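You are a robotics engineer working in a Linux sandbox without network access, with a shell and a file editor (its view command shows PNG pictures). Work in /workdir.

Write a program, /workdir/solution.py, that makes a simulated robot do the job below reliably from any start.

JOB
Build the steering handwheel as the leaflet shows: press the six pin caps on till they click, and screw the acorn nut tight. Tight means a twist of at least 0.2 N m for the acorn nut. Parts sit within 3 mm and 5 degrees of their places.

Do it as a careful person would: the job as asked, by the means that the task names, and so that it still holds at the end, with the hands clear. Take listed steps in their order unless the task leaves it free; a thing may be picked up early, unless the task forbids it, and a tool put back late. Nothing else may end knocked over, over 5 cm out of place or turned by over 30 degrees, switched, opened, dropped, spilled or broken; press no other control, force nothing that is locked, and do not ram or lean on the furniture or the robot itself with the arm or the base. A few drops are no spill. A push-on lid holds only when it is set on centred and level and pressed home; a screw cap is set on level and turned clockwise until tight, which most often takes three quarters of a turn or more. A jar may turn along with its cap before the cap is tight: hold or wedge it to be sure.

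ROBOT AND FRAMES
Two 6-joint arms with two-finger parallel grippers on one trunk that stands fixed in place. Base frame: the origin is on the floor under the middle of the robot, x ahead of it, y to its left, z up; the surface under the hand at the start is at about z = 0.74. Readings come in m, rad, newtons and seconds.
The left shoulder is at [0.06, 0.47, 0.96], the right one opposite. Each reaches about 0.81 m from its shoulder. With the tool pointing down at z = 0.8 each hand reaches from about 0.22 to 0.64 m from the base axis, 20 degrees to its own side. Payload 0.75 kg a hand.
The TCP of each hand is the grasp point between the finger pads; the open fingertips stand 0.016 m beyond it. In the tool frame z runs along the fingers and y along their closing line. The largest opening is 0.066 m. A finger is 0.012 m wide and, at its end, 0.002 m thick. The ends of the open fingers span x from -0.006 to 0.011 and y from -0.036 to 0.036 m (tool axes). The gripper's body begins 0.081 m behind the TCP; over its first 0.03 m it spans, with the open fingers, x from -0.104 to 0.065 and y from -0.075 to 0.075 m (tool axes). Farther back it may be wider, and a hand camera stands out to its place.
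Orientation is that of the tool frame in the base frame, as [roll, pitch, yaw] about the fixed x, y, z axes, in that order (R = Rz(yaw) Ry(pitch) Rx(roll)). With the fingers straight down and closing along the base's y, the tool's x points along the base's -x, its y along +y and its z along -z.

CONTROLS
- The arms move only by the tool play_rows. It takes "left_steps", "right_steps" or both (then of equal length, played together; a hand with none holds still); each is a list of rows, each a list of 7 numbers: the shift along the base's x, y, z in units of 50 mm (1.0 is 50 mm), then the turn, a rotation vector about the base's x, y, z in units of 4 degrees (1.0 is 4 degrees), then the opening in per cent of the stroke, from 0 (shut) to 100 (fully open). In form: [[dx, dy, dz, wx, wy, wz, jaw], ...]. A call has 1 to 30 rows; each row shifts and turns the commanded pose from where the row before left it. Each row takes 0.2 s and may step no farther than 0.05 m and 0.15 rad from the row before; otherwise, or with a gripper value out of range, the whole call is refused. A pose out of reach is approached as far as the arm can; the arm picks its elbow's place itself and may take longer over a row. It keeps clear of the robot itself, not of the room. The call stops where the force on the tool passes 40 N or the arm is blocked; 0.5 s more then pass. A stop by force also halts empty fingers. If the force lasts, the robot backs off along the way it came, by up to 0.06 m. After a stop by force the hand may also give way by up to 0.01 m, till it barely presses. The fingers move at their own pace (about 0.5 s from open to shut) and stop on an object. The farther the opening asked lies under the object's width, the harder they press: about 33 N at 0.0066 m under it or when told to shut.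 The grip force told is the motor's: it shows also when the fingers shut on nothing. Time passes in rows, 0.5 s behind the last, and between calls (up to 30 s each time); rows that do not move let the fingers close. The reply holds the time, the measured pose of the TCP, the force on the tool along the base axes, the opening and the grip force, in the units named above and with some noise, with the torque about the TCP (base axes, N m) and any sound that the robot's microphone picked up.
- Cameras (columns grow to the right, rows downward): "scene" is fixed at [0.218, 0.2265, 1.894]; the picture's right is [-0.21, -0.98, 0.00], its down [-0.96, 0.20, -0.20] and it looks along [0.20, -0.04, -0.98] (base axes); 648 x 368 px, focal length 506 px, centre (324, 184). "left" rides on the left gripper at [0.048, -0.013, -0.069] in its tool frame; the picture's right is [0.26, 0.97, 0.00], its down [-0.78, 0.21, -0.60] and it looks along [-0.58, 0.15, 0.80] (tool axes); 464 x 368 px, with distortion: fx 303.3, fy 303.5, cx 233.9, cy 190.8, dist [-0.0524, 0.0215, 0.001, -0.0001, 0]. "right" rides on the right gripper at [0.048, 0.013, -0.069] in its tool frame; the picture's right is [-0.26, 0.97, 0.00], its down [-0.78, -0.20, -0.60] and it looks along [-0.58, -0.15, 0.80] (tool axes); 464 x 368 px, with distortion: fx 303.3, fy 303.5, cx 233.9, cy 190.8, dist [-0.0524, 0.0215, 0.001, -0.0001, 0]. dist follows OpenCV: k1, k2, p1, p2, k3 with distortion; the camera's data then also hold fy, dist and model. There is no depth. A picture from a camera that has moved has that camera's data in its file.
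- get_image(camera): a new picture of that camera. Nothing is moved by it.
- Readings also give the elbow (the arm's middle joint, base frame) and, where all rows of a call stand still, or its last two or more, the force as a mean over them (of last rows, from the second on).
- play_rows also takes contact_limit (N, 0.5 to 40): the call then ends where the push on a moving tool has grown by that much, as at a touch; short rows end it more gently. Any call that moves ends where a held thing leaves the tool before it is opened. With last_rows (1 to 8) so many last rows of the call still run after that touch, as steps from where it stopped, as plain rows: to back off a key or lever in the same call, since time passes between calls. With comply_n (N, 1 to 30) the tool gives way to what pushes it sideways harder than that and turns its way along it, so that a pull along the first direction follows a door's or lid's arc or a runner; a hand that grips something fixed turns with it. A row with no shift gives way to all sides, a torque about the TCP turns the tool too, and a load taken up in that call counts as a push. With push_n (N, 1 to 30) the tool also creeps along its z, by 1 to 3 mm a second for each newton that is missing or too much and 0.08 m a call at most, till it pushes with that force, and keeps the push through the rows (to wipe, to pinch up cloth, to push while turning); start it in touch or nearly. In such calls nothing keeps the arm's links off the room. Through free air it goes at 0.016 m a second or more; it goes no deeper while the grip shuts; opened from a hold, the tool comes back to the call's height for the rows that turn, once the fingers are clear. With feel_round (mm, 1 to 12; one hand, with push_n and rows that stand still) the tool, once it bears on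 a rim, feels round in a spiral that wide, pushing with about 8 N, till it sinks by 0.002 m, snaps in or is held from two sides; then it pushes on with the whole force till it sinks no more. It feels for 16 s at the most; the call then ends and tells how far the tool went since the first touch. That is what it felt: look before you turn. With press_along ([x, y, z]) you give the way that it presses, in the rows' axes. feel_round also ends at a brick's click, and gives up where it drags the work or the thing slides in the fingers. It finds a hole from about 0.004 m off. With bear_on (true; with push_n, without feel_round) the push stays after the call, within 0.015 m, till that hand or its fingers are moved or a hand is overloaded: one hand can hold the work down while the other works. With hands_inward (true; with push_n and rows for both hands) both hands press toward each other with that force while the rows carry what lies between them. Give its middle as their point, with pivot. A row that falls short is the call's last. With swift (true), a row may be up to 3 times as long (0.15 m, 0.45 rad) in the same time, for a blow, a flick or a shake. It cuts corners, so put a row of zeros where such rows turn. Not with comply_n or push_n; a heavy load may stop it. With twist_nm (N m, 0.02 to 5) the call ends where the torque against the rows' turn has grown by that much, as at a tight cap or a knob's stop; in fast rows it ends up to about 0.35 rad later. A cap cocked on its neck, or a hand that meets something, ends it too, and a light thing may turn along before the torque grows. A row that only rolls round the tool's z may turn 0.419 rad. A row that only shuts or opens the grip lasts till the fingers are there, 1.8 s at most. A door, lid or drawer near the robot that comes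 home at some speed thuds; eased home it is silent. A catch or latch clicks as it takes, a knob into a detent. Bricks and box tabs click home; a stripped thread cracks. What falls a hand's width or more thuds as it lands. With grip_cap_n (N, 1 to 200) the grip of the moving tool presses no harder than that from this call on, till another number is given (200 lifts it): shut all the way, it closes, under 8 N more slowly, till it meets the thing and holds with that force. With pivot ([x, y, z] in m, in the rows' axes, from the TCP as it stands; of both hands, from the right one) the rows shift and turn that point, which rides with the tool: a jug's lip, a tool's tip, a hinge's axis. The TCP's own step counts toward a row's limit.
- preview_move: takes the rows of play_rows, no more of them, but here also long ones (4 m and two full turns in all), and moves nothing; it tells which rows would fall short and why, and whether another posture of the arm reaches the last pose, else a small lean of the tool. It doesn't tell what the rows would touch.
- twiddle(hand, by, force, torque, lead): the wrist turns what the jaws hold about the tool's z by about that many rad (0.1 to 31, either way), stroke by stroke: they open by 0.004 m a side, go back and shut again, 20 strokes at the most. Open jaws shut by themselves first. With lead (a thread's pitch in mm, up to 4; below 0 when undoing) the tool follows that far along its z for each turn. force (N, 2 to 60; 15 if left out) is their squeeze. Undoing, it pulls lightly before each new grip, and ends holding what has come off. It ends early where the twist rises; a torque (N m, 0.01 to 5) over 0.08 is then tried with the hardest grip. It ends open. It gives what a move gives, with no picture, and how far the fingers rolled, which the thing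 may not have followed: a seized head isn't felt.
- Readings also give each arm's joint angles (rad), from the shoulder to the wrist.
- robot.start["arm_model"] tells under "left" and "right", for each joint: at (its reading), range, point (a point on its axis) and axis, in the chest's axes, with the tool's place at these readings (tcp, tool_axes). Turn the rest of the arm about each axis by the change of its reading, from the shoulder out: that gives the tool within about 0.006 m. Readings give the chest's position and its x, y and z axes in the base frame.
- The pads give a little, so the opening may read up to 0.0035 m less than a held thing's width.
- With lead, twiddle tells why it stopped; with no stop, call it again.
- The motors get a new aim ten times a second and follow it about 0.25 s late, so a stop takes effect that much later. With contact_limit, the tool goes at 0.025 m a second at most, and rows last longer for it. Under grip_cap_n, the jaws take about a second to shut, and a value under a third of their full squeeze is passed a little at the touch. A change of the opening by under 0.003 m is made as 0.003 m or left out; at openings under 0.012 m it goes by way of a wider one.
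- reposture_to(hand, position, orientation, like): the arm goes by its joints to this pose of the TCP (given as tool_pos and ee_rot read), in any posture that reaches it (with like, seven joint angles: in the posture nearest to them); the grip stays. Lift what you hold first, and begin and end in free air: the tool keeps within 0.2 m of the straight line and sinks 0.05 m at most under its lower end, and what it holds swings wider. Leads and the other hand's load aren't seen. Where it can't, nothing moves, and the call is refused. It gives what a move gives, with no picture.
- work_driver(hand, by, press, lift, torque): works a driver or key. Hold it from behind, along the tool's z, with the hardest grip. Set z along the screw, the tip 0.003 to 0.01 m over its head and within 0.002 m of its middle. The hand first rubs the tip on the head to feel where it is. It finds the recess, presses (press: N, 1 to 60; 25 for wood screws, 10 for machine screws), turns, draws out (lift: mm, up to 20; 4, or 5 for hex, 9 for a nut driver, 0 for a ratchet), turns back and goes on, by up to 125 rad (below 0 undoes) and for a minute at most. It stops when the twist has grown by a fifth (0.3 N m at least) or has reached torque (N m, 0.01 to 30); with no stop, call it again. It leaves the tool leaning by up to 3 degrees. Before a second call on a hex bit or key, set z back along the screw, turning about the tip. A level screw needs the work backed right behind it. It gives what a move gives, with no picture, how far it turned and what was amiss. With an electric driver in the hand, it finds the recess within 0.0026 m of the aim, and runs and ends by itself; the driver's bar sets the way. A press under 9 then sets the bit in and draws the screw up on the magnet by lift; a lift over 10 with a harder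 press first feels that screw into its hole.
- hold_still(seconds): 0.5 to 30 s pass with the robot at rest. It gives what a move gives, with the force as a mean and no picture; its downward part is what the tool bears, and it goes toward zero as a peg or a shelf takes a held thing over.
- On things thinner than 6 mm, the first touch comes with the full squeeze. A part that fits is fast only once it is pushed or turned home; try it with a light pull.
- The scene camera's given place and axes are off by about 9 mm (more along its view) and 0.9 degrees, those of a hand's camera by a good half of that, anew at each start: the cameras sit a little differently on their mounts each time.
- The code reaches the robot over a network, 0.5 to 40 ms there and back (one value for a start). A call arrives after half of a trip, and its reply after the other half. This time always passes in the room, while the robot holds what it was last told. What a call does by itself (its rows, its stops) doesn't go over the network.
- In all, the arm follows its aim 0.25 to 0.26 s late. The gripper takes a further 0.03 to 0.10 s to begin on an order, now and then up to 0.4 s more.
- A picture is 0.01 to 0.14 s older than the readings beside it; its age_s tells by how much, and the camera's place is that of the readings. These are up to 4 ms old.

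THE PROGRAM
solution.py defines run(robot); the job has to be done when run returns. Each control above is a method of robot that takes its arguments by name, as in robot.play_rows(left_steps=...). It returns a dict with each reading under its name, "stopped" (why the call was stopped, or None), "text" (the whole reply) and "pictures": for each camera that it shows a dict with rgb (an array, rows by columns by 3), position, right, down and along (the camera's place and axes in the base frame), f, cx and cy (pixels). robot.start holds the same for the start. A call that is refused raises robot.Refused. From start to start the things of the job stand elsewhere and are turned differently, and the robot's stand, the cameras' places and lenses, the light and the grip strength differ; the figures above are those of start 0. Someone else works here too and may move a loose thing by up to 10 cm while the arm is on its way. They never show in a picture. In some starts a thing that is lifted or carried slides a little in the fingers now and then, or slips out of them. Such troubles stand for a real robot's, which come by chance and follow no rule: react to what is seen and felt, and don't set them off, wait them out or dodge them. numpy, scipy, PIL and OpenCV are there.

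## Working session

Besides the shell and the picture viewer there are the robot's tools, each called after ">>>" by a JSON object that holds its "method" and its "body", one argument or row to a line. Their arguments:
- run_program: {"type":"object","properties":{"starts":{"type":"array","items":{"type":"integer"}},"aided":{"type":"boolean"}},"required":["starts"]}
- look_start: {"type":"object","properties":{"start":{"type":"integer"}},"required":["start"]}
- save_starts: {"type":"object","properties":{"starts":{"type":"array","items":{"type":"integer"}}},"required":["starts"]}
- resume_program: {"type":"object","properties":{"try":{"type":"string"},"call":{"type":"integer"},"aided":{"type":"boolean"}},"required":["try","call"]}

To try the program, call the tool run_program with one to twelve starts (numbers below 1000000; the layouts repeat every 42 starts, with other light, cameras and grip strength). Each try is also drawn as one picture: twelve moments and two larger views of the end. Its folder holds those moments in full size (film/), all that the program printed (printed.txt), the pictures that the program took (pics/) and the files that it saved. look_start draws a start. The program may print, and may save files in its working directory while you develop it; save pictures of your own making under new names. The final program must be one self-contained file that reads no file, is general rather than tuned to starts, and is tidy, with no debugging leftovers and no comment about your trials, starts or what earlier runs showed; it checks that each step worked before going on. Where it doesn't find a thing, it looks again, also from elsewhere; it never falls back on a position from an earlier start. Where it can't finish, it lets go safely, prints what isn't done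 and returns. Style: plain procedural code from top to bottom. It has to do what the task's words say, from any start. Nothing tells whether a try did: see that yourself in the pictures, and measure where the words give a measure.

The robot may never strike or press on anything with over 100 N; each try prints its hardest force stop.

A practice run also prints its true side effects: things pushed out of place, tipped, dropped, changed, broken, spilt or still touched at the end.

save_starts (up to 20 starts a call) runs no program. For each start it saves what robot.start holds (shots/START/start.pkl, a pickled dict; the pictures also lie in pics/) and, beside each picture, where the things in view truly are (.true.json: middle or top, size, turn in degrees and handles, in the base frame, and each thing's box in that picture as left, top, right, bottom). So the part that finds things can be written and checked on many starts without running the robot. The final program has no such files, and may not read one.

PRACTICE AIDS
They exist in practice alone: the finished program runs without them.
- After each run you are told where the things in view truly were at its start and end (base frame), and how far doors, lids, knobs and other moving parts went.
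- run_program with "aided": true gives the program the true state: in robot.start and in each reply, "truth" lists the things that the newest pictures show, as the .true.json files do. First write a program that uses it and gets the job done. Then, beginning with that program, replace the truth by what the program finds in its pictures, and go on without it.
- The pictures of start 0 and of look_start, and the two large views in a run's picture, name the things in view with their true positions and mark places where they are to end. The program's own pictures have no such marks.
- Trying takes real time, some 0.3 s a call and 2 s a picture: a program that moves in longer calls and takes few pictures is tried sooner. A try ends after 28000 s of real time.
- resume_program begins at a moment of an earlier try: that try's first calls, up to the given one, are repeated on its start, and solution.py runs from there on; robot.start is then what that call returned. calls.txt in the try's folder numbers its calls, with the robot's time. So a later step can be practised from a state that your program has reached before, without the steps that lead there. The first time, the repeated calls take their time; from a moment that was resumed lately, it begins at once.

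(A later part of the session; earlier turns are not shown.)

```bash
cd /workdir; cat dev/src/52_room.py dev/src/57_tracking.py dev/src/60_survey.py
```

```text
# ---------------------------------------------------------------- room for the gripper

# Points of the gripper's body, of its mount, camera and wrist, in the tool frame.
GRIPPER = np.array([(x, y, -81) for x in (-30, 0, 32, 65) for y in range(-75, 76, 25)]
                   + [(x, y, z) for x, z in ((-55, -81), (-80, -81), (-104, -81), (-135, -120), (35, -60), (62, -60),
                                             (-40, -200), (40, -200)) for y in (-30, 0, 30)]) / 1000
# Points of a finger's blade, y counted from its pad.
BLADE = np.array([(3.6 + side * (5.5 + 0.33 * back), thick * (1.5 + 0.43 * back), 15 - back)
                  for back in (0, 5, 10, 17, 25, 35, 45, 55) for side in (-1, -0.5, 0, 0.5, 1) for thick in (0, 1)]) / 1000
MARGIN = np.array([(0, 0, -1), (1, 0, -1), (-1, 0, -1), (0, 1, -1), (0, -1, -1)])
ACROSS = np.arange(-0.9, 0.9, 0.01)


def intrusion(job, points):
    """How far points reach into the room where the leaflets' stands may be."""
    heights = points[:, 2] - TABLE
    depths = points[:, 0] - np.interp(points[:, 1], ACROSS, job["back"]) - STAND_SLOPE * heights
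    return np.max(depths[heights < STAND_HEIGHT], initial=0.0)


def gripper_points(tool, opening):
    return placed(tool, np.vstack(both_fingers(BLADE, opening))), placed(tool, GRIPPER)


def near_deck(points, margin=0.0):
    return ((points[:, 0] < DECK_FRONT + margin) & (points[:, 2] < DECK_TOP + margin)).any()


def allowed(job, hand, tool):
    """Whether the arm reaches a pose in the open, clear of the robot and the stands."""
    points = np.vstack(gripper_points(tool, STROKE))
    return (min(tool[0, 3], wrist_of(tool)[0]) > DECK_FRONT + 0.03 and reaches(job[hand], tool)
            and not near_deck(points) and intrusion(job, points) == 0)


def awkwardness(job, hand, tool, opening, things):
    """A cost for a pose near these things: infinite if out of reach, high if it may touch something."""
    arm = job[hand]
    if min(tool[0, 3], wrist_of(tool)[0]) < DECK_FRONT or not reaches(arm, tool):
        return np.inf
    fingers, body = gripper_points(tool, opening)
    points = np.vstack([fingers, body])
    things = [thing for thing in things if distance_to(footprint(thing), tool[:2, 3]) < 0.17]
    if near_deck(points) or body[:, 2].min() < TABLE + 0.012 or within(things, body[:, None] + 0.007 * MARGIN, False).any():
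        return np.inf
    touches = [within(things, fingers[:, None] + margin * MARGIN).any() for margin in (0.001, 0.003, 0.006)]
    return (np.dot(touches, (3.0, 0.5, 0.1)) + 25 * intrusion(job, points) + 0.4 * near_deck(points, 0.007)
            + 20 * max(0.0, stretch(arm, tool) - 0.56) + 0.03 * abs(joint_angles(arm, tool)[5]) + 0.15 * whim(job))


def whim(job, count=None):
    """Chance costs that grow with each setback, so that what has failed is tried in another way."""
    return min(job["setbacks"], 4) * job["chance"].random(count)


def distance_from(job, hand, points):
    return np.linalg.norm(np.asarray(points)[..., :2] - job[hand]["shoulder"][:2], axis=-1)


def nearer_hand(job, point):
    return min(HANDS, key=lambda hand: distance_from(job, hand, point))


def viewpoint(target, distance, yaw, lean=0.0, roll=0.0):
    """The tool pose from which the camera shows a point between the open fingertips."""
    axes = pointing(np.zeros(3), yaw, lean)[:3, :3] @ rotation([roll, 0, 0])
    return pose(axes, np.array(target) - axes @ ([0.048, 0, -0.069] + distance * np.array([-0.5, 0, 0.866])))


def look_at(job, hand, spot, distance, side=0):
    """Looks at a spot of the table as steeply as the arm can, from about a side. None if it cannot."""
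    arm = job[hand]
    outward = bearing(spot[:2] - arm["shoulder"][:2])
    options = [(lean + 0.2 * abs(turn - side) + 1500 * extra, lean, turn, extra) for lean in range(-10, 36, 10)
               for turn in range(-135, 136, 45) for extra in (0, 0.04, 0.08, 0.14)]
    for _, lean, turn, extra in sorted(options):
        tool = viewpoint(np.r_[spot[:2], TABLE + 0.01], distance + extra, outward + turn * DEG, lean * DEG)
        if tip_of(tool)[2] > TABLE + 0.075 and allowed(job, hand, tool):
            arm["jaw"] = 0 if arm["held"] else STROKE
            park(job, other(hand))
            travel(job, hand, tool, 0.085)
            return look(job, hand)
    return None


# ---------------------------------------------------------------- keeping track of things
# job["things"] lists the parts that lie loose or have a seat on the wheel; a held part is with its arm.

ROUND = ("cap", "plate")
# The share of its outline that has to match for a part to be followed, and to be taken as newly found.
FOLLOWED = {"spoke": 0.7, "ring": 0.68, "cap": 0.68, "plate": 0.62, "nut": 0.5}
FOUND = {"spoke": 0.74, "ring": 0.7, "cap": 0.75, "plate": 0.68, "nut": 0.67}
PADS = level(*TIP - [0, 0, 0.004])


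def without(things, *left_out):
    return [thing for thing in things if not any(thing is member for member in left_out)]


def loose(job, kind=None):
    return [thing for thing in job["things"] if thing["seat"] is None and kind in (None, thing["kind"])]


def wheel_parts(job):
    """The frame and all that has been fitted to it."""
    fitted = without(job["things"], *loose(job))
    for thing in fitted:
        thing["pose"] = job["frame"]["pose"] @ thing["seat"]
    return [job["frame"]] + fitted


def everything(job):
    return wheel_parts(job) + loose(job)


def neighbours(job, group):
    """The other things that may hide a group from a camera."""
    near = [thing for thing in everything(job) if np.linalg.norm(gap(thing["pose"], group[0]["pose"])[:2]) < 0.27]
    return without(near + [job[hand]["held"] for hand in HANDS if job[hand]["held"]], *group)


def flattened(matrix, height):
    return level(*matrix[:2, 3], height, yaw_of(matrix))


def merit_of(found):
    return found["share"] * min(1.0, found["matched"] / 25)


def shows_hole(view, spoke):
    points = placed(inverse(view["pose"]) @ spoke, np.array([(x, 0, SPOKE_SIDE) for x in (0, -0.01, 0.01)]))
    hole, *wood = sample(view["image"], project(view, points)[None])[0]
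    return min(np.linalg.norm(hole - colour) / (np.linalg.norm(colour) + 1) for colour in wood) > 0.25


def fit_lying(job, view, thing, shift, turn):
    """Fits a part that lies on the table or its rest, within a shift and turn of where it is expected."""
    kind = thing["kind"]
    turn = 0 if kind in ROUND and not thing["fallen"] else min(turn, 3 * DEG) if kind == "spoke" else turn
    found = fit(view, [thing], (shift, shift, 0.001, 0.2 * DEG, 0.2 * DEG, turn), neighbours(job, [thing]))
    wrong_side = kind == "spoke" and shows_hole(view, found["pose"]) == thing["fallen"]
    return flattened(found["pose"], thing["pose"][2, 3]), merit_of(found) * (0.68 if wrong_side else 1)


def stands_out(job, view, thing):
    """How much a cap or the nut shows as a brass or a gleaming spot of its own on the bare mat."""
    eye, (_, radius, height) = view["pose"][:3, 3], BOUNDS[thing["kind"]]
    sight = placed(body_pose(thing), np.array([0, 0, height / 2])) - eye
    side = np.r_[heading(bearing(sight) + np.pi / 2), 0]
    circle = heading(np.arange(36) * 10 * DEG).T @ [side, np.cross(sight / np.linalg.norm(sight), side)]
    rays = sight + radius * np.array([0.3, 0.65, 1.6, 2.1])[:, None, None] * circle
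    behind = eye + rays * (TABLE - eye[2]) / np.minimum(rays[..., 2:], -0.01)
    bare = in_sight(view, behind.reshape(-1, 3), neighbours(job, [thing])).reshape(4, -1)
    coloured, _, light = sample(tints(view), project(view, placed(inverse(view["pose"]), behind))).transpose(2, 0, 1)
    plain = bare & (coloured < 0.4) & (np.abs(light - np.roll(light, 1, 1)) < 0.1)
    own = coloured > 0.4 if thing["kind"] == "cap" else (coloured < 0.4) * min(1.0, np.ptp(light[:2]) / 0.6) / 1.4
    return min(1.0, 2 * (bare * own)[:2].mean() * plain[2:].sum() / max(bare[2:].sum(), 24))


def recognise(job, view, thing, shift):
    """Fits a part that is only guessed at. Returns how much it looks like one."""
    thing["pose"], merit = fit_lying(job, view, thing, shift, 20 * DEG)
    return merit * (stands_out(job, view, thing) if thing["kind"] in ("cap", "nut") else 1)


def postures(thing):
    """A part at its place in each way that it may lie after a fall."""
    kind, turns = thing["kind"], [0] if thing["kind"] == "spoke" else np.arange(12) * 30 * DEG
    return [{**thing, "fallen": False}] + [{**thing, "fallen": True, "pose": thing["pose"] @ level(yaw=turn)}
                                           for turn in turns if kind in FALLEN]


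def track(job, view, thing, shift, turn):
    """Follows a lying part. Returns whether it is still about there."""
    found, merit = fit_lying(job, view, thing, shift, turn)
    if merit > FOLLOWED[thing["kind"]]:
        thing["pose"] = found
    return merit > FOLLOWED[thing["kind"]]


def fit_wheel(job, view, shift, turn):
    group = wheel_parts(job)
    found = fit(view, group, (shift, shift, 0.0007, 0.1 * DEG, 0.1 * DEG, turn), neighbours(job, group))
    return flattened(found["pose"], found["pose"][2, 3]), found["share"] * min(1.0, found["matched"] / 45)


def track_wheel(job, view, shift, turn):
    """Follows the wheel. Returns whether it is still about there."""
    frame, last = job["frame"], job["frame"]["pose"]
    frame["pose"], merit = fit_wheel(job, view, shift, turn)
    if merit < 0.76:
        again = fit_wheel(job, view, 0.005, 2.5 * DEG)
        frame["pose"], merit = again if again[1] > merit + 0.05 else (frame["pose"], merit)
    there = merit > (0.5 if np.linalg.norm(gap(frame["pose"], last) * [1, 1, 1, 0, 0, RIM_OUT]) < 0.003 else 0.6)
    frame["pose"] = frame["pose"] if there else last
    wheel_parts(job)
    return there


def find_wheel(job):
    """Looks for the wheel where it was and round about. Returns whether it was found."""
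    frame, last = job["frame"], flattened(job["frame"]["pose"], TABLE)
    hand = nearer_hand(job, last[:3, 3])
    for hand, side in ((hand, 0), (other(hand), 0), (hand, 45), (hand, -45)):
        view, fits = look_at(job, hand, last[:3, 3], 0.32, side), []
        spotted = spot_frame(view) if view else None
        turned_round = [] if spotted is None else [spotted @ level(yaw=k * SIXTH) for k in range(6)]
        for frame["pose"] in [last] + turned_round if view else []:
            found, merit = fit_wheel(job, view, 0.005, 2.5 * DEG)
            fits.append((merit - 0.01 * abs(wrapped(yaw_of(found) - yaw_of(last))), found))
        merit, frame["pose"] = max(fits + [(0.7, last)], key=lambda option: option[0])
        wheel_parts(job)
        if merit > 0.7:
            return True
    return False


def held_pose(arm):
    return tool_pose(arm) @ arm["hold"]


def track_held(job, view, hand, shift, turn):
    """Follows the part in a hand, which may have slid along the pads or swung between them."""
    arm = job[hand]
    thing, tool = arm["held"], view["tool"] if view["hand"] == hand else tool_pose(arm)
    thing["pose"], pads = tool @ arm["hold"], tool @ PADS
    edges = placed_edges(inverse(pads) @ thing["pose"], visible_edges(view, [thing]))
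    found = fit_edges(view, pads, edges, np.array([shift, 0.0004, shift, 0.3 * DEG, turn, 0.3 * DEG]))
    if found["share"] > 0.56:
        thing["pose"] = found["pose"] @ inverse(pads) @ thing["pose"]
        arm["hold"] = inverse(tool) @ thing["pose"]
    return found["share"] > 0.56


# ---------------------------------------------------------------- finding the parts

COUNTS = {"ring": 1, "plate": 1, "spoke": 6, "cap": 6, "nut": 1}
AROUND = np.vstack([np.eye(3), -np.eye(3)])
BENCH = grid((0.1, -0.9), (0.8, 0.9), 0.004)


def bar(turn, along, across):
    """The cells of two strips, on both sides of a line with this direction."""
    offsets = CELL * np.moveaxis(np.mgrid[-52:53, -52:53], 0, -1)
    length, width = np.abs(offsets @ heading(turn)), np.abs(offsets @ heading(turn + np.pi / 2))
    return np.float32((length >= along[0]) & (length <= along[1]) & (width >= across[0]) & (width <= across[1]))


def ring_guesses(view, cells):
    for cell in peaks(rim_score(*from_above(view, cells, REST_HEIGHT + RING_HEIGHT)), cells, 0.45, 0.15):
        yield level(*cells[cell], TABLE + REST_HEIGHT)


def spoke_guesses(view, cells):
    planes, shown = from_above(view, cells, SPOKE_SIDE / 2)
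    turns = np.arange(0, 180, 6) * DEG
    scores = np.nan_to_num([mean_over(planes[..., 0], shown, bar(turn, (0, 0.08), (0, 0.007)), 0.7)
                            - mean_over(planes[..., 0], shown, bar(turn, (0, 0.08), (0.014, 0.02)), 0.4) / 2
                            - np.nan_to_num(mean_over(planes[..., 0], shown, bar(turn, (0.09, 0.1), (0, 0.007)), 0.2),
                                            nan=0.5) / 2 for turn in turns])
    for cell in peaks(scores.max(0), cells, 0.6, 0.028):
        for turn in turns[scores[(slice(None), *cell)].argmax()] + np.array([0, np.pi]):
            yield level(*cells[cell], TABLE, turn) @ level(-(SPOKE_FOOT[0] + SPOKE_END) / 2)


def blob_guesses(view, cells, kind):
    _, radius, height = BOUNDS[kind]
    planes, shown = from_above(view, cells, PLATE_FLANGE if kind == "plate" else height / 2)
    core, around = band(0, radius - 0.001), band(radius + 0.006, radius + 0.012)
    coloured, brassy, light = np.moveaxis(planes, -1, 0)
    if kind == "nut":
        speckle = np.abs(light - cv2.GaussianBlur(light, (0, 0), 2))
        score = (mean_over(speckle, shown, core, 0.9) / (mean_over(speckle, shown, around) + 0.015) / 4
                 - 2 * mean_over(coloured, shown, core, 0.9))
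    else:
        score = mean_over(coloured + brassy, shown, core, 0.7) / 2 - 0.7 * mean_over(coloured, shown, around)
    for cell in peaks(score, cells, 0.3, 2.5 * radius):
        yield level(*cells[cell], TABLE)


def overlaps(thing, things):
    """Whether one of these things is where a part is thought to lie. A small one may lie inside the wheel."""
    if thing["kind"] in ("cap", "nut"):
        return within(things, placed(thing["pose"], [0, 0, 0.005] + 0.004 * AROUND)).any()
    return any(apart(footprint(thing), footprint(old)) < -0.006 for old in things)


def spot_parts(job, view, kind):
    """What a view shows that may be a part of this kind and is not known yet."""
    cells, spotted = patch(view), []
    guesses = (ring_guesses(view, cells) if kind == "ring" else spoke_guesses(view, cells) if kind == "spoke"
               else blob_guesses(view, cells, kind))
    for guess in guesses:
        thing = {"kind": kind, "pose": guess, "seat": None, "fallen": False}
        if guess[0, 3] < job["places"][0][0, 3] + 0.3 and not overlaps(thing, everything(job)):
            options = postures(thing) if job["last seen"] is not None else [thing]
            for option in options:
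                option["merit"] = recognise(job, view, option, 0.004)
            best = max(options, key=lambda option: option["merit"])
            spotted += [best] * int(best["merit"] > 0.52)
    return spotted


def confirm(job, thing):
    """Whether close looks show a part about where it is thought to be; they also tell how it lies."""
    kind, hand = thing["kind"], nearer_hand(job, thing["pose"][:3, 3])
    options = [{**option, "merits": []} for option in postures(thing)]
    for side in (0, 90, -90):
        view = look_at(job, hand, thing["pose"][:3, 3], 0.28 if kind == "ring" else 0.18, side)
        if not view:
            return False
        for option in options:
            option["merits"] += [recognise(job, view, option, 0.006 if side == 0 else 0.0015)]
        options.sort(key=lambda option: -sum(option["merits"]))
        best, merits = options[0], options[0]["merits"]
        rival = max([sum(option["merits"]) for option in options if option["fallen"] != best["fallen"]], default=0)
        if max(merits) < 0.47:
            return False
        if max(merits) > FOUND[kind] and (sum(merits) > rival + 0.12 or side < 0):
            thing.update(pose=best["pose"], fallen=best["fallen"])
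            return True
    return False


def missing(job):
    return [kind for kind, count in COUNTS.items() if sum(thing["kind"] == kind for thing in job["things"]) < count]


def scan(job, spots):
    """Looks at these spots of the table and takes the missing parts that show there into the list."""
    views = [look_at(job, hand, spot, 0.28) for hand in HANDS for spot in spots if nearer_hand(job, spot) == hand]
    views = [view for view in views if view]
    for kind in missing(job):
        spotted = [thing for view in views for thing in spot_parts(job, view, kind)]
        for thing in spotted:
            thing["support"] = sum(max(0.0, twin["merit"] - 0.47) for twin in spotted
                                   if np.linalg.norm(gap(twin["pose"], thing["pose"])[:2]) < 0.012)
        refuted = []
        for thing in sorted(spotted, key=lambda thing: -thing["support"] - 5 * thing["merit"]):
            if kind in missing(job) and not overlaps(thing, everything(job) + refuted):
                sure = thing["merit"] > 0.86 and thing["support"] > 0.75 and kind != "nut" and job["last seen"] is None
                (job["things"] if sure or confirm(job, thing) else refuted).append(thing)
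    return views


def lookouts(job, offset):
    """Spots all over the near part of the table, in the order of a walk to and fro."""
    x, y = job["places"][0][:2, 3] + offset
    rows = [row for row in x + np.array([-0.3, -0.18, -0.06, 0.06]) if row > 0.24]
    return [np.array([row, column]) for number, column in enumerate(y + np.arange(0.525, -0.53, -0.15))
            for row in rows[::1 - 2 * (number % 2)]]


def search(job, near):
    """Looks for missing parts, beginning near a point. Returns whether all are known."""
    spots = [np.array(near[:2])]
    for offset in ((0.06, 0.075), (0.0, 0.0)):
        spots += sorted(lookouts(job, offset), key=lambda spot: np.linalg.norm(spot - near[:2]))
    while missing(job) and spots:
        scan(job, spots[:3])
        del spots[:3]
    return not missing(job)


def measure_room(job, views):
    """Finds the table's near, right and left edges, and how far back it is clear of the stands."""
    votes = np.zeros(BENCH.shape[:2])
    for view in views:
        planes, shown = from_above(view, BENCH, 0.0)
        votes += shown * np.where((planes[..., 0] < 0.3) & (planes[..., 2] > -0.7), 1, -1)
    discs = np.vstack([footprint(thing) for thing in everything(job)])
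    low, high = (discs[:, :2] - discs[:, 2:]).min(0), (discs[:, :2] + discs[:, 2:]).max(0)
    table = (votes > 0) | ((BENCH > low) & (BENCH < high)).all(2)
    rows, columns = (np.flatnonzero((axis > a) & (axis < b))
                     for axis, a, b in zip((BENCH[:, 0, 0], BENCH[0, :, 1]), low, high))
    runs = (table[rows[0]::-1, columns].T, table[rows, columns[0]::-1], table[rows, columns[-1]:])
    widths = [0.004 * np.percentile(np.cumprod(run, axis=1).sum(1) - 1, 40) for run in runs]
    job["edges"] = low[0] - widths[0], low[1] - widths[1], high[1] + widths[2]
    for thing in everything(job):
        beside = 0.1 if thing["kind"] in ("spoke", "ring") else 0.03
        for x, y, radius in footprint(thing):
            aside = np.maximum(np.abs(ACROSS - y) - beside, 0)
            behind = x + 0.015 + np.sqrt(np.maximum(radius ** 2 - aside ** 2, 0))
            job["back"] = np.where(aside < radius, np.maximum(job["back"], behind), job["back"])


def survey(job):
    """Finds all parts and takes the measure of the table. Returns whether all were found."""
    views = scan(job, lookouts(job, (0.0, 0.0)))
    if not search(job, job["frame"]["pose"][:2, 3]):
        return False
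    job["rest"] = np.r_[loose(job, "ring")[0]["pose"][:2, 3], REST_RADIUS][None]
    measure_room(job, views)
    return True
```

```bash
cd /workdir; cat dev/src/70_handling.py dev/src/75_wheel.py
```

```text
# ---------------------------------------------------------------- picking and placing

# A part's width across the fingers, and the fingertips' height over its underside.
GRIP_WIDTH = {"spoke": SPOKE_SIDE, "cap": 2 * CAP_RADIUS, "nut": 2 * NUT_FLAT, "plate": 2 * BOSS_RADIUS,
              "ring": RIM_OUT - RIM_IN, "frame": RIM_OUT - RIM_IN}
GRIP_HEIGHT = {"spoke": 0.0085, "cap": 0.0015, "nut": 0.004, "plate": 0.007, "ring": -0.001, "frame": 0.012}
PLAY = 0.014


def grips(kind, steepest=48):
    """The ways to take a part: a cost, and the tool's pose in the part's frame before and after it shuts."""
    leans, rolls = (0, 10, 20, 30, 38, 44, 48), (0,)
    if kind in ("frame", "ring"):
        spots = [(PIN_CIRCLE * heading(angle), angle + side * np.pi / 2)
                 for angle in (np.arange(6) + 0.5) * SIXTH for side in (-1, 1)]
        leans = (0, 15, -15, 30, -30)
    elif kind == "spoke":
        spots = [(0.009 * heading(yaw), yaw) for yaw in (0, np.pi)]
        leans, rolls = (0, 10, -10, 20, -20, 30), (0, 10, -10, 20, -20)
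    else:
        spots = [(np.zeros(2), yaw * DEG) for yaw in (range(30, 360, 60) if kind == "nut" else range(0, 360, 30))]
    ways = []
    for (spot, yaw), lean, roll in itertools.product(spots, leans, rolls):
        if abs(lean) <= steepest:
            slant = 0.004 * np.sin(lean * DEG)
            grip = pointing(np.r_[spot + slant * heading(yaw), GRIP_HEIGHT[kind] + abs(slant)], yaw, lean * DEG)
            approach = grip @ PADS @ twist([0, 0, 0, roll * DEG, 0, 0]) @ inverse(PADS)
            ways.append((0.012 * abs(lean) + 0.03 * abs(roll), approach, grip))
    return ways


def righting_grips(kind):
    """The ways to take a fallen part: a cost, the tool's pose there, and its pose when the part is set down.

    Most ways tip the part by so much that it drops upright when it is let go.
    """
    if kind == "spoke":
        def rolled(yaw, roll):
            return level(-0.033, 0, SPOKE_SIDE / 2) @ twist([0, 0, 0, roll * DEG, 0, 0]) @ pointing([0, 0, -0.0035], yaw)
        return [(0.5, rolled(yaw, -20 * side), raised(rolled(yaw, 38 * side), 0.003))
                for yaw in (0, np.pi) for side in (-1, 1)]

    def leaning(point, yaw, lean):
        tool = pointing(np.zeros(3), yaw, lean * DEG)
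        return level(*point - (tool @ PADS)[:3, 3]) @ tool
    wall = np.array([0, 0, 0.007 if kind == "cap" else 0.009])
    lying = placed(FALLEN[kind], wall)
    tipping = [(0.5, leaning(lying, yaw, first), leaning(wall + [0, 0, 0.002], yaw, second))
               for yaw, first, second in ((np.pi, 40, -28), (np.pi, 45, -18), (0, -30, 38), (0, -20, 44))]
    return tipping + [(2.5, leaning(lying, yaw, lean), leaning(lying, yaw, lean))
                      for yaw in (0, np.pi) for lean in (0, 20, -20, 40)]


def best_transfer(job, hand, thing, goals, steepest=48):
    """The least awkward way for a hand to take a part and bring it to one of these costed poses."""
    kind = thing["kind"]
    others, opening = without(everything(job), thing), GRIP_WIDTH[kind] + PLAY
    if kind in ROUND and not thing["fallen"]:
        thing["pose"] = level(*thing["pose"][:3, 3], bearing(thing["pose"][:3, 3] - job[hand]["shoulder"]))
    goals = [goal for goal in goals if footprint({**thing, "pose": goal["pose"]})[:, 0].min() > DECK_FRONT + 0.025]
    best, goals = {"cost": np.inf}, sorted(goals, key=lambda goal: goal["cost"])
    ways = [(cost + awkwardness(job, hand, thing["pose"] @ approach, opening, others), approach, grip)
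            for cost, approach, grip in (righting_grips(kind) if thing["fallen"] else grips(kind, steepest))]
    for cost, approach, grip in sorted(ways, key=lambda way: way[0]):
        for goal in goals:
            if cost + goal["cost"] > best["cost"] - 0.08 or cost == np.inf:
                break
            total = cost + goal["cost"] + 0.05 * abs(gap(goal["pose"], thing["pose"])[5])
            if total < best["cost"] - 0.08:
                total += awkwardness(job, hand, goal["pose"] @ grip, opening - 0.004, others)
            if total < best["cost"] - 0.08:
                best = {**goal, "cost": total, "hand": hand, "thing": thing, "from": thing["pose"],
                        "approach": approach, "grip": grip}
    return best


def close_on(job, hand, thing, approach):
    """Comes down on a thing, following it with the camera, and shuts the fingers. Returns whether they hold it."""
    arm, width = job[hand], GRIP_WIDTH[thing["kind"]]
    park(job, other(hand))
    arm["jaw"] = STROKE
    if not travel(job, hand, thing["pose"] @ approach @ level(z=-0.065)):
        return False
    for shift, turn, height in ((0.006, 8 * DEG, 0.028), (0.0015, 1.5 * DEG, None)):
        view = look(job, hand)
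        lies = any(thing is part for part in loose(job))
        if not (track(job, view, thing, shift, turn) if lies else track_wheel(job, view, shift, turn / 2)):
            return False
        arm["jaw"] = width + PLAY
        if height and move(job, hand, raised(thing["pose"] @ approach, height)):
            return False
    move(job, hand, raised(thing["pose"] @ approach, 0.018), step=0.01)
    if descend(job, hand, thing["pose"] @ approach) > 0.003:
        return False
    return abs(set_jaw(job, hand, 0) - width) < 0.005


def let_go(job, hand, play=PLAY):
    """Opens the fingers a little and lifts them clear."""
    arm = job[hand]
    set_jaw(job, hand, min(arm["width"] + play, STROKE))
    arm["held"] = None
    tool = tool_pose(arm)
    move(job, hand, tool @ level(z=-0.02), raised(tool, 0.035) @ level(z=-0.03), step=0.015)


def pick(job, way):
    """Picks a part up. If that fails, the part is off the list and has to be looked for again."""
    hand, thing, arm = way["hand"], way["thing"], job[way["hand"]]
    thing["pose"] = thing["origin"] = way["from"]
    gripped = close_on(job, hand, thing, way["approach"])
    job["things"], job["last seen"] = without(job["things"], thing), thing["pose"][:2, 3]
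    if gripped:
        tool = tool_pose(arm)
        slip = untwist(inverse(tool @ PADS) @ thing["pose"] @ way["approach"] @ PADS) * [1, 0, 1, 0, 1, 0]
        arm["held"], arm["hold"] = thing, PADS @ twist(slip) @ inverse(way["grip"] @ PADS)
        move(job, hand, raised(tool, 0.025), step=0.01)
    if gripped and holding(job, hand):
        return True
    let_go(job, hand)
    return False


def holding(job, hand):
    return job[hand]["width"] > GRIP_WIDTH[job[hand]["held"]["kind"]] - 0.005


def carry(job, hand, goal):
    """Brings the held part to a pose in free air. Returns whether it is there and still in the hand."""
    there = travel(job, hand, goal @ inverse(job[hand]["hold"]), 0.08)
    job["last seen"] = held_pose(job[hand])[:2, 3]
    return there


def put_down(job, hand, goal):
    """Sets the held part down on the table or its rest, and takes it into the list if it is seen there."""
    arm, thing = job[hand], job[hand]["held"]
    if not carry(job, hand, raised(goal, 0.025)):
        goal = flattened(held_pose(arm), goal[2, 3])
    if holding(job, hand):
        descend(job, hand, goal @ inverse(arm["hold"]), 0.004, 4.0)
    thing.update(pose=flattened(held_pose(arm), goal[2, 3]), seat=None)
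    let_go(job, hand)
    set_jaw(job, hand, STROKE)
    if not thing["fallen"] and track(job, look(job, hand), thing, 0.003, 3 * DEG) or confirm(job, thing):
        job["things"].append(thing)


# ---------------------------------------------------------------- making room and turning the wheel

HANDLES = PIN_CIRCLE + SPOKE_END
HANDY = 0.555
SPOTS = grid((0.2, -0.85), (0.75, 0.85), 0.01)
# How much trouble it is to find a part another spot, and the gap that it needs round it.
BULK = {"spoke": 0.25, "plate": 0.15, "nut": 0.06, "cap": 0.06, "ring": 0.0}
ELBOW_ROOM = {"spoke": 0.012, "plate": 0.008, "nut": 0.016, "cap": 0.016}


def discs_of(things):
    return np.vstack([np.zeros((0, 3))] + [footprint(thing) for thing in things])


def fitters(job, kind):
    """The hands that may fit a kind of part."""
    return HANDS if kind == "cap" else (job["ring hand"],) if kind == "ring" else (job["main hand"],)


def fitting_reach(job, kind, points):
    return np.min([distance_from(job, hand, points) for hand in fitters(job, kind)], axis=0)


def choose_stations(job):
    """Picks two spots where the wheel can turn: one beside the spokes, and one for when they are gone.

    At the second, one hand reaches the hub and the other the rim.
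    """
    job["main hand"] = nearer_hand(job, discs_of(loose(job, "spoke")).mean(0))
    job["ring hand"] = nearer_hand(job, job["rest"][0])
    x, y = np.moveaxis(SPOTS, -1, 0)
    main, second = (distance_from(job, hand, SPOTS) for hand in (job["main hand"], other(job["main hand"])))
    behind = np.sqrt(np.maximum((HANDLES + 0.012) ** 2 - (ACROSS - y[0, :, None]) ** 2, 0))
    last = np.where(behind > 0, job["back"] - behind, np.inf).min(1)
    faults = np.maximum([max(0.35, job["edges"][0] + 0.1) - x, x - last, main - 0.65,
                         np.abs(y - job["frame"]["pose"][1, 3]) - 0.22,
                         HANDLES + 0.02 - distance_to(job["rest"], SPOTS)], 0).sum(0)
    blockers = sum(BULK[thing["kind"]] * (distance_to(footprint(thing), SPOTS) < HANDLES + 0.016) for thing in loose(job))
    early = 100 * faults + 2 * main + 10 * np.maximum(main - 0.62, 0) + blockers
    late = 100 * (faults + np.maximum(main - HANDY + 0.015, 0)) + 2 * main + 10 * np.maximum(second - 0.62, 0)
    job["stations"] = [SPOTS[np.unravel_index(cost.argmin(), cost.shape)] for cost in (early, late)]


def wheel_room(job, count=1):
    """Discs over all that the wheel sweeps on its way to so many of its stations, and turning there."""
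    stations = job["stations"][:count]
    radius = HANDLES if len(wheel_parts(job)) > 1 else RIM_OUT
    way = np.c_[np.linspace(job["frame"]["pose"][:2, 3], stations[0], 5), np.full(5, radius)]
    return np.vstack([way, np.c_[np.linspace(stations[0], stations[-1], 3), np.full(3, HANDLES)]]) + [0, 0, 0.016]


def blocking(job, thing):
    return thing["kind"] != "ring" and apart(wheel_room(job), footprint(thing)) < 0


def remote(job, thing):
    """Whether a part, and every other loose one of its kind, is too far for the hands that may fit it."""
    reach = min(fitting_reach(job, thing["kind"], twin["pose"][:3, 3]) for twin in loose(job, thing["kind"]))
    return thing["kind"] != "ring" and reach > HANDY + 0.01


def free_spots(job, hand, thing):
    """Costed poses for a part that are out of the wheel's way and handy, or else nearer the hand that fits it."""
    kind, (near, right, left), (x, y) = thing["kind"], job["edges"], np.moveaxis(SPOTS, -1, 0)
    margin = np.min([x - near, y - right, left - y, np.interp(y, ACROSS, job["back"]) - 0.01 - x], axis=0)
    taken = np.vstack([discs_of(without(everything(job), thing)), job["rest"]])
    maps = np.float32(np.dstack([np.minimum(margin + 0.006, distance_to(taken, SPOTS))]
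                                + [distance_to(wheel_room(job, count), SPOTS) for count in (1, 2)]))
    reach, own = fitting_reach(job, kind, SPOTS), distance_from(job, hand, SPOTS)
    present_reach = fitting_reach(job, kind, thing["pose"][:3, 3])
    relay = (reach < present_reach - 0.04) & (present_reach > HANDY)
    moved, goals = np.linalg.norm(SPOTS - thing["pose"][:2, 3], axis=2), []
    for yaw in np.arange(0, 360, 30) * DEG + (0 if kind == "spoke" else yaw_of(thing["pose"])):
        clear, aside, later = np.min([sample(maps, (SPOTS + disc[:2] - SPOTS[0, 0])[..., ::-1] / 0.01) - disc[2]
                                      for disc in footprint({**thing, "pose": level(yaw=yaw)})], axis=0).transpose(2, 0, 1)
        final = (aside > 0.007) & (reach < HANDY - 0.005)
        cost = (1.5 * ~final + 0.5 * (later < 0.007) * (kind != "spoke") + 4 * np.maximum(reach - 0.5, 0) + 0.3 * moved
                + 15 * np.maximum(ELBOW_ROOM[kind] + 0.012 - clear, 0) + 3 * np.maximum(own - 0.53, 0)
                + 3 * np.maximum(0.22 - own, 0))
        usable = (clear > ELBOW_ROOM[kind]) & (own < 0.7) & (final | relay)
        goals += [{"cost": cost[cell], "pose": level(*SPOTS[cell], TABLE, yaw)}
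                  for cell in peaks(np.where(usable, 10 - cost, 0), SPOTS, 0, 0.035)]
    return goals


def relocate(job, thing):
    """Moves a part to a better spot. Returns False if there is no way to try it."""
    way = min((best_transfer(job, hand, thing, free_spots(job, hand, thing)) for hand in HANDS),
              key=lambda way: way["cost"])
    if way["cost"] < np.inf and pick(job, way):
        put_down(job, way["hand"], way["pose"])
    return way["cost"] < np.inf


def best_stroke(job, change):
    """The hand and grip on the rim that get the wheel farthest toward a change of pose, and how far."""
    start, best = job["frame"]["pose"], (-np.inf, None, None, 0)
    for hand, (cost, _, grip) in itertools.product(HANDS, grips("frame")):
        share, roll = 0.0, None
        for further in np.linspace(0, 1, 13):
            tool = displaced(start, further * change) @ grip
            if stretch(job[hand], tool) > HANDY + 0.012 or not allowed(job, hand, tool):
                break
            before, roll = roll, joint_angles(job[hand], tool)[5]
            if before is not None and abs(roll - before) > 2:
                break
            share = further
        if share > 0 and 1.5 * share - cost > best[0]:
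            score = 1.5 * share - cost - awkwardness(job, hand, start @ grip, GRIP_WIDTH["frame"] + PLAY, loose(job))
            best = max(best, (score, hand, grip, share), key=lambda stroke: stroke[0])
    return best[1:]


def drag_wheel(job, hand, change):
    """Slides and turns the wheel by its rim. The hand leads by as much as the arm and the grip give way."""
    arm, start = job[hand], job["frame"]["pose"]
    grip, length = inverse(start) @ tool_pose(arm), np.linalg.norm(change * [1, 1, 0, 0, 0, PIN_CIRCLE])
    count, goals = int(length / 0.01) + 2, []
    for number in range(1, count + 1):
        wheel = displaced(start, change * number / count)
        inward = wheel[:2, 3] - (wheel @ grip)[:2, 3]
        turn = PIN_CIRCLE * change[5] + (inward[0] * change[1] - inward[1] * change[0]) / PIN_CIRCLE
        lead = np.r_[0.01 * change[:2], 0, 0, 0, 8 * DEG * turn] / length * min(1, number / 2)
        goals.append(displaced(wheel @ grip, lead))
    move(job, hand, *goals, free=False)
    move(job, hand, tool_pose(arm), free=False)
    job["frame"]["pose"] = displaced(start, change)


def shift_wheel(job, yaw, leeway):
    """Slides the wheel to its station and turns it to a yaw, stroke by stroke. Returns whether it got there."""
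    frame = job["frame"]
    for ease in np.linspace(1, 3, 8):
        change = gap(level(*job["stations"][0], 0, yaw), frame["pose"]) * [1, 1, 0, 0, 0, 1]
        if np.hypot(*change[:2]) < ease * leeway and abs(change[5]) < ease * 8 * DEG:
            return True
        hand, grip, share = best_stroke(job, change)
        if not hand:
            return False
        if close_on(job, hand, frame, grip):
            drag_wheel(job, hand, share * change)
        let_go(job, hand)
        set_jaw(job, hand, STROKE)
        if not track_wheel(job, look(job, hand), 0.008, 4 * DEG):
            find_wheel(job)
            if any(blocking(job, thing) for thing in loose(job)):
                return False
    return False


def make_room(job):
    """Finds missing parts, and moves those that are fallen, far off or in the wheel's way. Returns whether it is free."""
    for _ in range(30):
        if missing(job) and not search(job, job["last seen"]):
            job["setbacks"] += 3
            return False
        strays = [thing for thing in loose(job) if thing["fallen"] or blocking(job, thing) or remote(job, thing)]
        strays.sort(key=lambda thing: (not blocking(job, thing), -BOUNDS[thing["kind"]][1] * (BULK[thing["kind"]] > 0.1)))
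        if not any(relocate(job, thing) for thing in strays):
            phantoms = [thing for thing in strays if blocking(job, thing) and not confirm(job, thing)]
            if not phantoms:
                break
            job["things"], job["last seen"] = without(job["things"], *phantoms), phantoms[0]["pose"][:2, 3]
    return not any(blocking(job, thing) for thing in loose(job))
```

```bash
cd /workdir; cat dev/src/80_fitting.py dev/src/90_run.py; cat dev/dry.sh; ls dev
```

```text
# ---------------------------------------------------------------- fitting the parts

# For each kind: the radius and height of its seat, the height at which it meets its pin, the
# height over the seat down to which the fingers take it, and by how much they may fall short of that.
SEATS = {"spoke": (PIN_CIRCLE, SLOT_FLOOR, PIN_TOP, 0.0105, 0.004),
         "ring": (0.0, RIM_TOP, PIN_TOP, 0.002, 0.005),
         "cap": (PIN_CIRCLE, RIM_TOP + RING_HEIGHT, PIN_TOP, 0.003, 0.0034),
         "plate": (0.0, RIM_TOP, STUD_TOP, 0.001, 0.005),
         "nut": (0.0, RIM_TOP + PLATE_HEIGHT, STUD_TOP, 0.007, 0.0034)}
# The nut's pitch and way down the stud, and the torque for it: twice what counts as tight.
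PITCH, THREAD, TIGHT = 0.0015, 0.0092, 0.4
# A held cap shines, and so seems this much nearer the camera's side of the hand than it is.
GLARE = 0.0009


def seat_of(kind, slot):
    return level(yaw=slot * SIXTH) @ level(SEATS[kind][0], 0, SEATS[kind][1])


def open_slots(job, kind, slots):
    taken = [thing["slot"] for thing in wheel_parts(job)[1:] if thing["kind"] == kind]
    return [slot for slot in slots if slot not in taken]


def present(job, hand, kind, slots):
    """Brings the wheel to its station, turned so that a hand reaches some of these seats upright."""
    frame, angles = job["frame"]["pose"], (np.arange(6) + 0.5 if kind == "ring" else np.array(slots)) * SIXTH
    radius, turns = PIN_CIRCLE if kind == "ring" else SEATS[kind][0], np.arange(-175, 176, 5) * DEG

    def reach(middle, turn):
        ways = heading(yaw_of(frame) + angles[:, None] + turn).T
        cramped = (kind == "spoke") & (middle[0] + HANDLES * ways[..., 0] < DECK_FRONT + 0.03)
        return distance_from(job, hand, middle + radius * ways) + cramped

    reached = reach(job["stations"][0], turns)
    enough = max(HANDY, reached.min() + 0.012)
    if reach(frame[:2, 3], 0.0).min() < enough and job["setbacks"] % 3 < 2:
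        return shift_wheel(job, yaw_of(frame), 0.03)
    score = np.clip((enough - reached) / 0.012, 0, 1).sum(1) - 2 * reached.min(1) - 0.15 * np.abs(turns)
    return shift_wheel(job, yaw_of(frame) + turns[np.argmax(score + 0.1 * whim(job, len(turns)))], 0.012)


def plan_fitting(job, hand, thing, slots):
    kind = thing["kind"]
    turns = [0] if kind == "spoke" else range(0, 360, 60 if kind == "ring" else 30)
    seats = [(slot, seat_of(kind, slot) @ level(yaw=turn * DEG)) for slot in slots for turn in turns]
    goals = [{"slot": slot, "seat": seat, "pose": raised(job["frame"]["pose"] @ seat, SEATS[kind][3])}
             for slot, seat in seats]
    for goal in goals:
        goal["cost"] = 0.5 * distance_from(job, hand, goal["pose"][:3, 3])
    return best_transfer(job, hand, thing, goals, {"ring": 30, "nut": 0}.get(kind, 10))


def thread_on(job, hand, seat):
    """Lowers the held part onto its pin, trying anew where it lands on the tip. Returns whether it is on."""
    arm, kind = job[hand], job[hand]["held"]["kind"]
    _, floor, top, lowest, leeway = SEATS[kind]
    entry = top - floor

    def over(height):
        return raised(job["frame"]["pose"] @ seat, height) @ inverse(arm["hold"]) @ level(aside)

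    if not carry(job, hand, raised(job["frame"]["pose"] @ seat, entry + 0.028)):
        return False
    for aside in np.array([0, 0, 0.0007, -0.0007]) + GLARE * (kind == "cap"):
        for shift, clearance in ((0.003, 0.012), (0.001, 0.002)):
            view = look(job, hand)
            if not (track_held(job, view, hand, shift / 2, 8 * shift) and track_wheel(job, view, shift, 8 * shift)):
                return False
            if clearance > 0.005:
                move(job, hand, over(entry + 0.02), step=0.005)
            descend(job, hand, over(entry + clearance))
        if descend(job, hand, over(entry - 0.004), 0.002, 4.0) < 0.0022:
            descend(job, hand, over(lowest), 0.003, 5.0 if kind in ("cap", "nut") else 12.0)
        if gap(tool_pose(arm), over(lowest))[2] < leeway:
            return True
        move(job, hand, raised(tool_pose(arm), gap(over(entry + 0.028), tool_pose(arm))[2]), step=0.01)
    return False


def clicked(job):
    """Whether a cap was heard to snap on, and not to pop off again."""
    return job["heard"].rfind("snap") > job["heard"].rfind("pop")


def press_home(job, cap):
    """Presses on a cap with the fingertips, harder and harder. Returns whether it clicked."""
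    def touching(yaw):
        return pointing(placed(cap["pose"], np.array([0, 0, CAP_HEIGHT])), yaw)

    turned = [(hand, turn, facing(tool_pose(job[hand])) + turn) for hand in HANDS for turn in np.arange(-4, 4) * 45 * DEG]
    cost, hand, yaw = min((awkwardness(job, hand, touching(yaw), 0.005, loose(job)) + 0.05 * abs(turn) + 0.3 * whim(job)
                           + np.linalg.norm(gap(touching(yaw), tool_pose(job[hand]))[:3]), hand, yaw)
                          for hand, turn, yaw in turned)
    if cost == np.inf:
        return False
    arm = job[hand]
    park(job, other(hand))
    arm["jaw"] = STROKE
    travel(job, hand, raised(touching(yaw), 0.04))
    if not on_seat(job, hand, cap):
        return False
    arm["jaw"] = 0.005
    travel(job, hand, raised(touching(yaw), 0.02))
    descend(job, hand, raised(touching(yaw), 0.001), 0.003, 3.0)
    touch = tool_pose(arm)
    for force in range(12, 49, 6):
        if clicked(job) or job["reply"][hand + "_ft_force"][2] > 32 or push(job, hand, touch, force - 3, force):
            break
    move(job, hand, raised(touch, 0.008), step=0.003, free=False)
    move(job, hand, raised(touch, 0.05))
    return clicked(job) and on_seat(job, hand, cap)


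def tighten(job, hand):
    """Turns the held nut on in small steps, pressing so that the wheel stays put. Returns whether it is tight."""
    arm, tool, torque = job[hand], tool_pose(job[hand]), 0.0
    for turn in range(0, 25, 2):
        if torque < TIGHT:
            push(job, hand, tool @ level(yaw=turn * DEG), *((14,) if turn else (5, 10, 14)))
            torque = -np.dot(job["reply"][hand + "_torque"], forward(arm, arm["angles"])[0][:3, 2])
    push(job, hand, tool_pose(arm), 7, 0)
    return torque >= TIGHT


def screw_down(job, nut):
    """Screws the nut down on its stud, with a fresh grip now and then. Returns whether it is tight."""
    hand, grip, floor = job["main hand"], pointing([0, 0, 0.003], np.pi / 6), SEATS["nut"][1]
    arm, down, tight = job[hand], False, False
    for _ in range(12):
        height, first = nut["seat"][2, 3] - floor, yaw_of(nut["seat"])
        if arm["width"] > GRIP_WIDTH["nut"] + 0.005 and not close_on(job, hand, nut, grip):
            let_go(job, hand)
            find_wheel(job)
            break
        if down:
            down, tight = False, tighten(job, hand)
        else:
            reply = job["robot"].twiddle(hand=hand, by=3 * np.pi, force=20, torque=0.06, lead=1000 * PITCH)
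            take_readings(job, reply)
            forget_command(arm)
            height = max(0.0, height - PITCH * reply["fingers rolled"] / (2 * np.pi))
            down = "twist" in (reply["stopped"] or "") or height == 0
        yaw = yaw_of(inverse(job["frame"]["pose"]) @ tool_pose(arm) @ inverse(grip))
        nut["seat"] = level(z=floor + height * (not tight), yaw=first + wrapped(yaw - first, SIXTH))
        let_go(job, hand)
        wheel_parts(job)
        if tight:
            break
    return on_seat(job, hand, nut) and tight


def seat_error(job, view, thing):
    """How far a part is seen to lie off its seat, in the seat's axes; None if it is not seen there."""
    if not view or not track_wheel(job, view, 0.002, 1 * DEG):
        return None
    seat = thing["pose"]
    spin = {"spoke": 1, "ring": 0.3, "nut": 20}.get(thing["kind"], 0)
    spread = (0.001, 0.001, 0.004, 1.5 * DEG, 1.5 * DEG, spin * DEG)
    found = fit(view, [thing], spread, neighbours(job, [thing]))
    return untwist(inverse(seat) @ found["pose"]) if merit_of(found) > 0.6 else None


def on_seat(job, hand, thing):
    """Whether a part is seen on its seat, from where the hand is or from other sides. If not, it is off the list."""
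    if job[hand]["jaw"] < STROKE:
        set_jaw(job, hand, STROKE)
    for side in (None, 0, 90, -90):
        view = look(job, hand) if side is None else look_at(job, hand, thing["pose"][:3, 3], 0.2, side)
        error = seat_error(job, view, thing)
        if error is not None and (np.abs(error[:5]) < (0.002, 0.002, 0.004, 3 * DEG, 3 * DEG)).all():
            return True
        if side == 0:
            find_wheel(job)
    job["things"], job["last seen"] = without(job["things"], thing), thing["pose"][:2, 3]
    return False


def fasten(job, thing):
    """Presses a cap home or screws the nut tight. Returns whether it is fast."""
    if thing["kind"] == "nut":
        thing["fast"] = screw_down(job, thing)
    else:
        if job["setbacks"] > 1:
            present(job, job["main hand"], "cap", [thing["slot"]])
        thing["fast"] = press_home(job, thing)
    return thing["fast"]


def fit_part(job, kind, slots):
    """Tries to set a part on one of these seats. Returns whether it did."""
    if not make_room(job):
        return False
    pairs = [(hand, thing) for hand in fitters(job, kind) for thing in loose(job, kind) if not thing["fallen"]]
    if not pairs:
        return False
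    hand, thing = min(pairs, key=lambda pair: distance_from(job, pair[0], pair[1]["pose"][:3, 3]) + 0.02 * whim(job))
    if not present(job, hand, kind, slots):
        return False
    way = plan_fitting(job, hand, thing, slots)
    if way["cost"] == np.inf and kind != "ring" and job["setbacks"] % 3 == 1:
        relocate(job, thing)
    if way["cost"] == np.inf or not pick(job, way):
        return False
    job["heard"] = ""
    if not thread_on(job, hand, way["seat"]):
        if holding(job, hand):
            put_down(job, hand, thing["origin"])
        else:
            let_go(job, hand)
        find_wheel(job)
        return False
    thing.update(seat=raised(way["seat"], THREAD * (kind == "nut")), slot=way["slot"], fast=kind not in ("cap", "nut"))
    job["things"].append(thing)
    if kind == "nut":
        job[hand]["held"] = None
        return True
    let_go(job, hand, 0.01)
    if kind == "cap" and not clicked(job):
        return True
    thing["fast"] = True
    return on_seat(job, hand, thing)


# ---------------------------------------------------------------- the job

STEPS = (("spoke", (0, 2, 4)), ("spoke", (1, 3, 5)), ("ring", (0,)), ("cap", range(6)), ("plate", (0,)), ("nut", (0,)))


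def new_job(robot):
    job = {"robot": robot, "frame": {"kind": "frame"}, "things": [], "last seen": None, "heard": "",
           "setbacks": 0, "chance": np.random.default_rng(0),
           "sightings": [], "places": [], "back": np.full(len(ACROSS), BACK),
           **{hand: new_arm(robot.start, hand) for hand in HANDS}}
    take_readings(job, robot.start)
    return job


def prepare(job):
    """Finds everything and sets the frame where it can be worked on. Returns what went wrong, or None."""
    if not calibrate_arms(job, 5):
        return "the wheel frame was not found"
    if not survey(job):
        return "not found: " + ", ".join(missing(job))
    choose_stations(job)
    for _ in range(4):
        if make_room(job) and shift_wheel(job, yaw_of(job["frame"]["pose"]), 0.012) and calibrate_arms(job, 3):
            return None
        job["setbacks"] += 1
        find_wheel(job)
    return "the frame could not be set in a free place"


def build(job):
    """Takes the leaflet's steps in their order. Returns what went wrong, or None."""
    job["setbacks"] = 0
    for kind, slots in STEPS:
        if kind != "spoke":
            del job["stations"][:-1]
        for tries in itertools.count():
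            slack, wanted = [thing for thing in wheel_parts(job)[1:] if not thing["fast"]], open_slots(job, kind, slots)
            if not slack and not wanted:
                break
            if job["setbacks"] > 8 or tries > 30:
                return f"a {kind} could not be {'made fast' if slack else 'fitted'}, and the later steps are not done"
            done = fasten(job, slack[0]) if slack else fit_part(job, kind, wanted)
            job["setbacks"] = 0 if done else job["setbacks"] + 1
    return None


def run(robot):
    job = new_job(robot)
    try:
        trouble = prepare(job) or build(job)
    except robot.Refused as refusal:
        trouble = f"the robot refused a move ({refusal})"
    for hand in HANDS:
        forget_command(job[hand])
        if job[hand]["held"]:
            put_down(job, hand, job[hand]["held"]["origin"])
        elif job[hand]["jaw"] == 0:
            let_go(job, hand)
        park(job, hand)
    print("The handwheel is built." if trouble is None else "The handwheel is not finished: " + trouble)
export OMP_NUM_THREADS=1 OPENBLAS_NUM_THREADS=1; cd /workdir/dev; python build.py
A=("$@"); n=$(( (${#A[@]}+1)/2 ))
(python t32.py ${A[@]:0:$n} > /tmp/a.txt 2>&1 &  python t32.py ${A[@]:$n} > /tmp/b.txt 2>&1; wait); cat /tmp/a.txt /tmp/b.txt | sed 's/ ~[rl]/~/g; s/ R\([a-z]\)/ \1/g; s/ L\([a-z]\)/ \U\1/g' | cut -c1-170
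__pycache__
build.py
dbg.py
dry.sh
ed.py
ex.py
full.py
lib.py
old
p1.py
p10.py
p11.py
p12.py
p13.py
p14.py
p15.py
p16.py
p17.py
p2.py
p3.py
p4.py
p5.py
p6.py
p7.py
p8.py
p9.py
plt.py
show.py
src
t1.py
t10.py
t11.py
t12.py
t13.py
t14.py
t15.py
t16.py
t17.py
t18.py
t19.py
t2.py
t20.py
t21.py
t22.py
t23.py
t24.py
t25.py
t26.py
t27.py
t28.py
t29.py
t3.py
t30.py
t31.py
t32.py
t33.py
t34.py
t4.py
t40.py
t41.py
t42.py
t43.py
t5.py
t50.py
t51.py
t52.py
t53.py
t54.py
t55.py
t56.py
t57.py
t58.py
t59.py
t6.py
t60.py
t61.py
t62.py
t63.py
t64.py
t65.py
t66.py
t67.py
t68.py
t7.py
t8.py
t9.py
views.py
```

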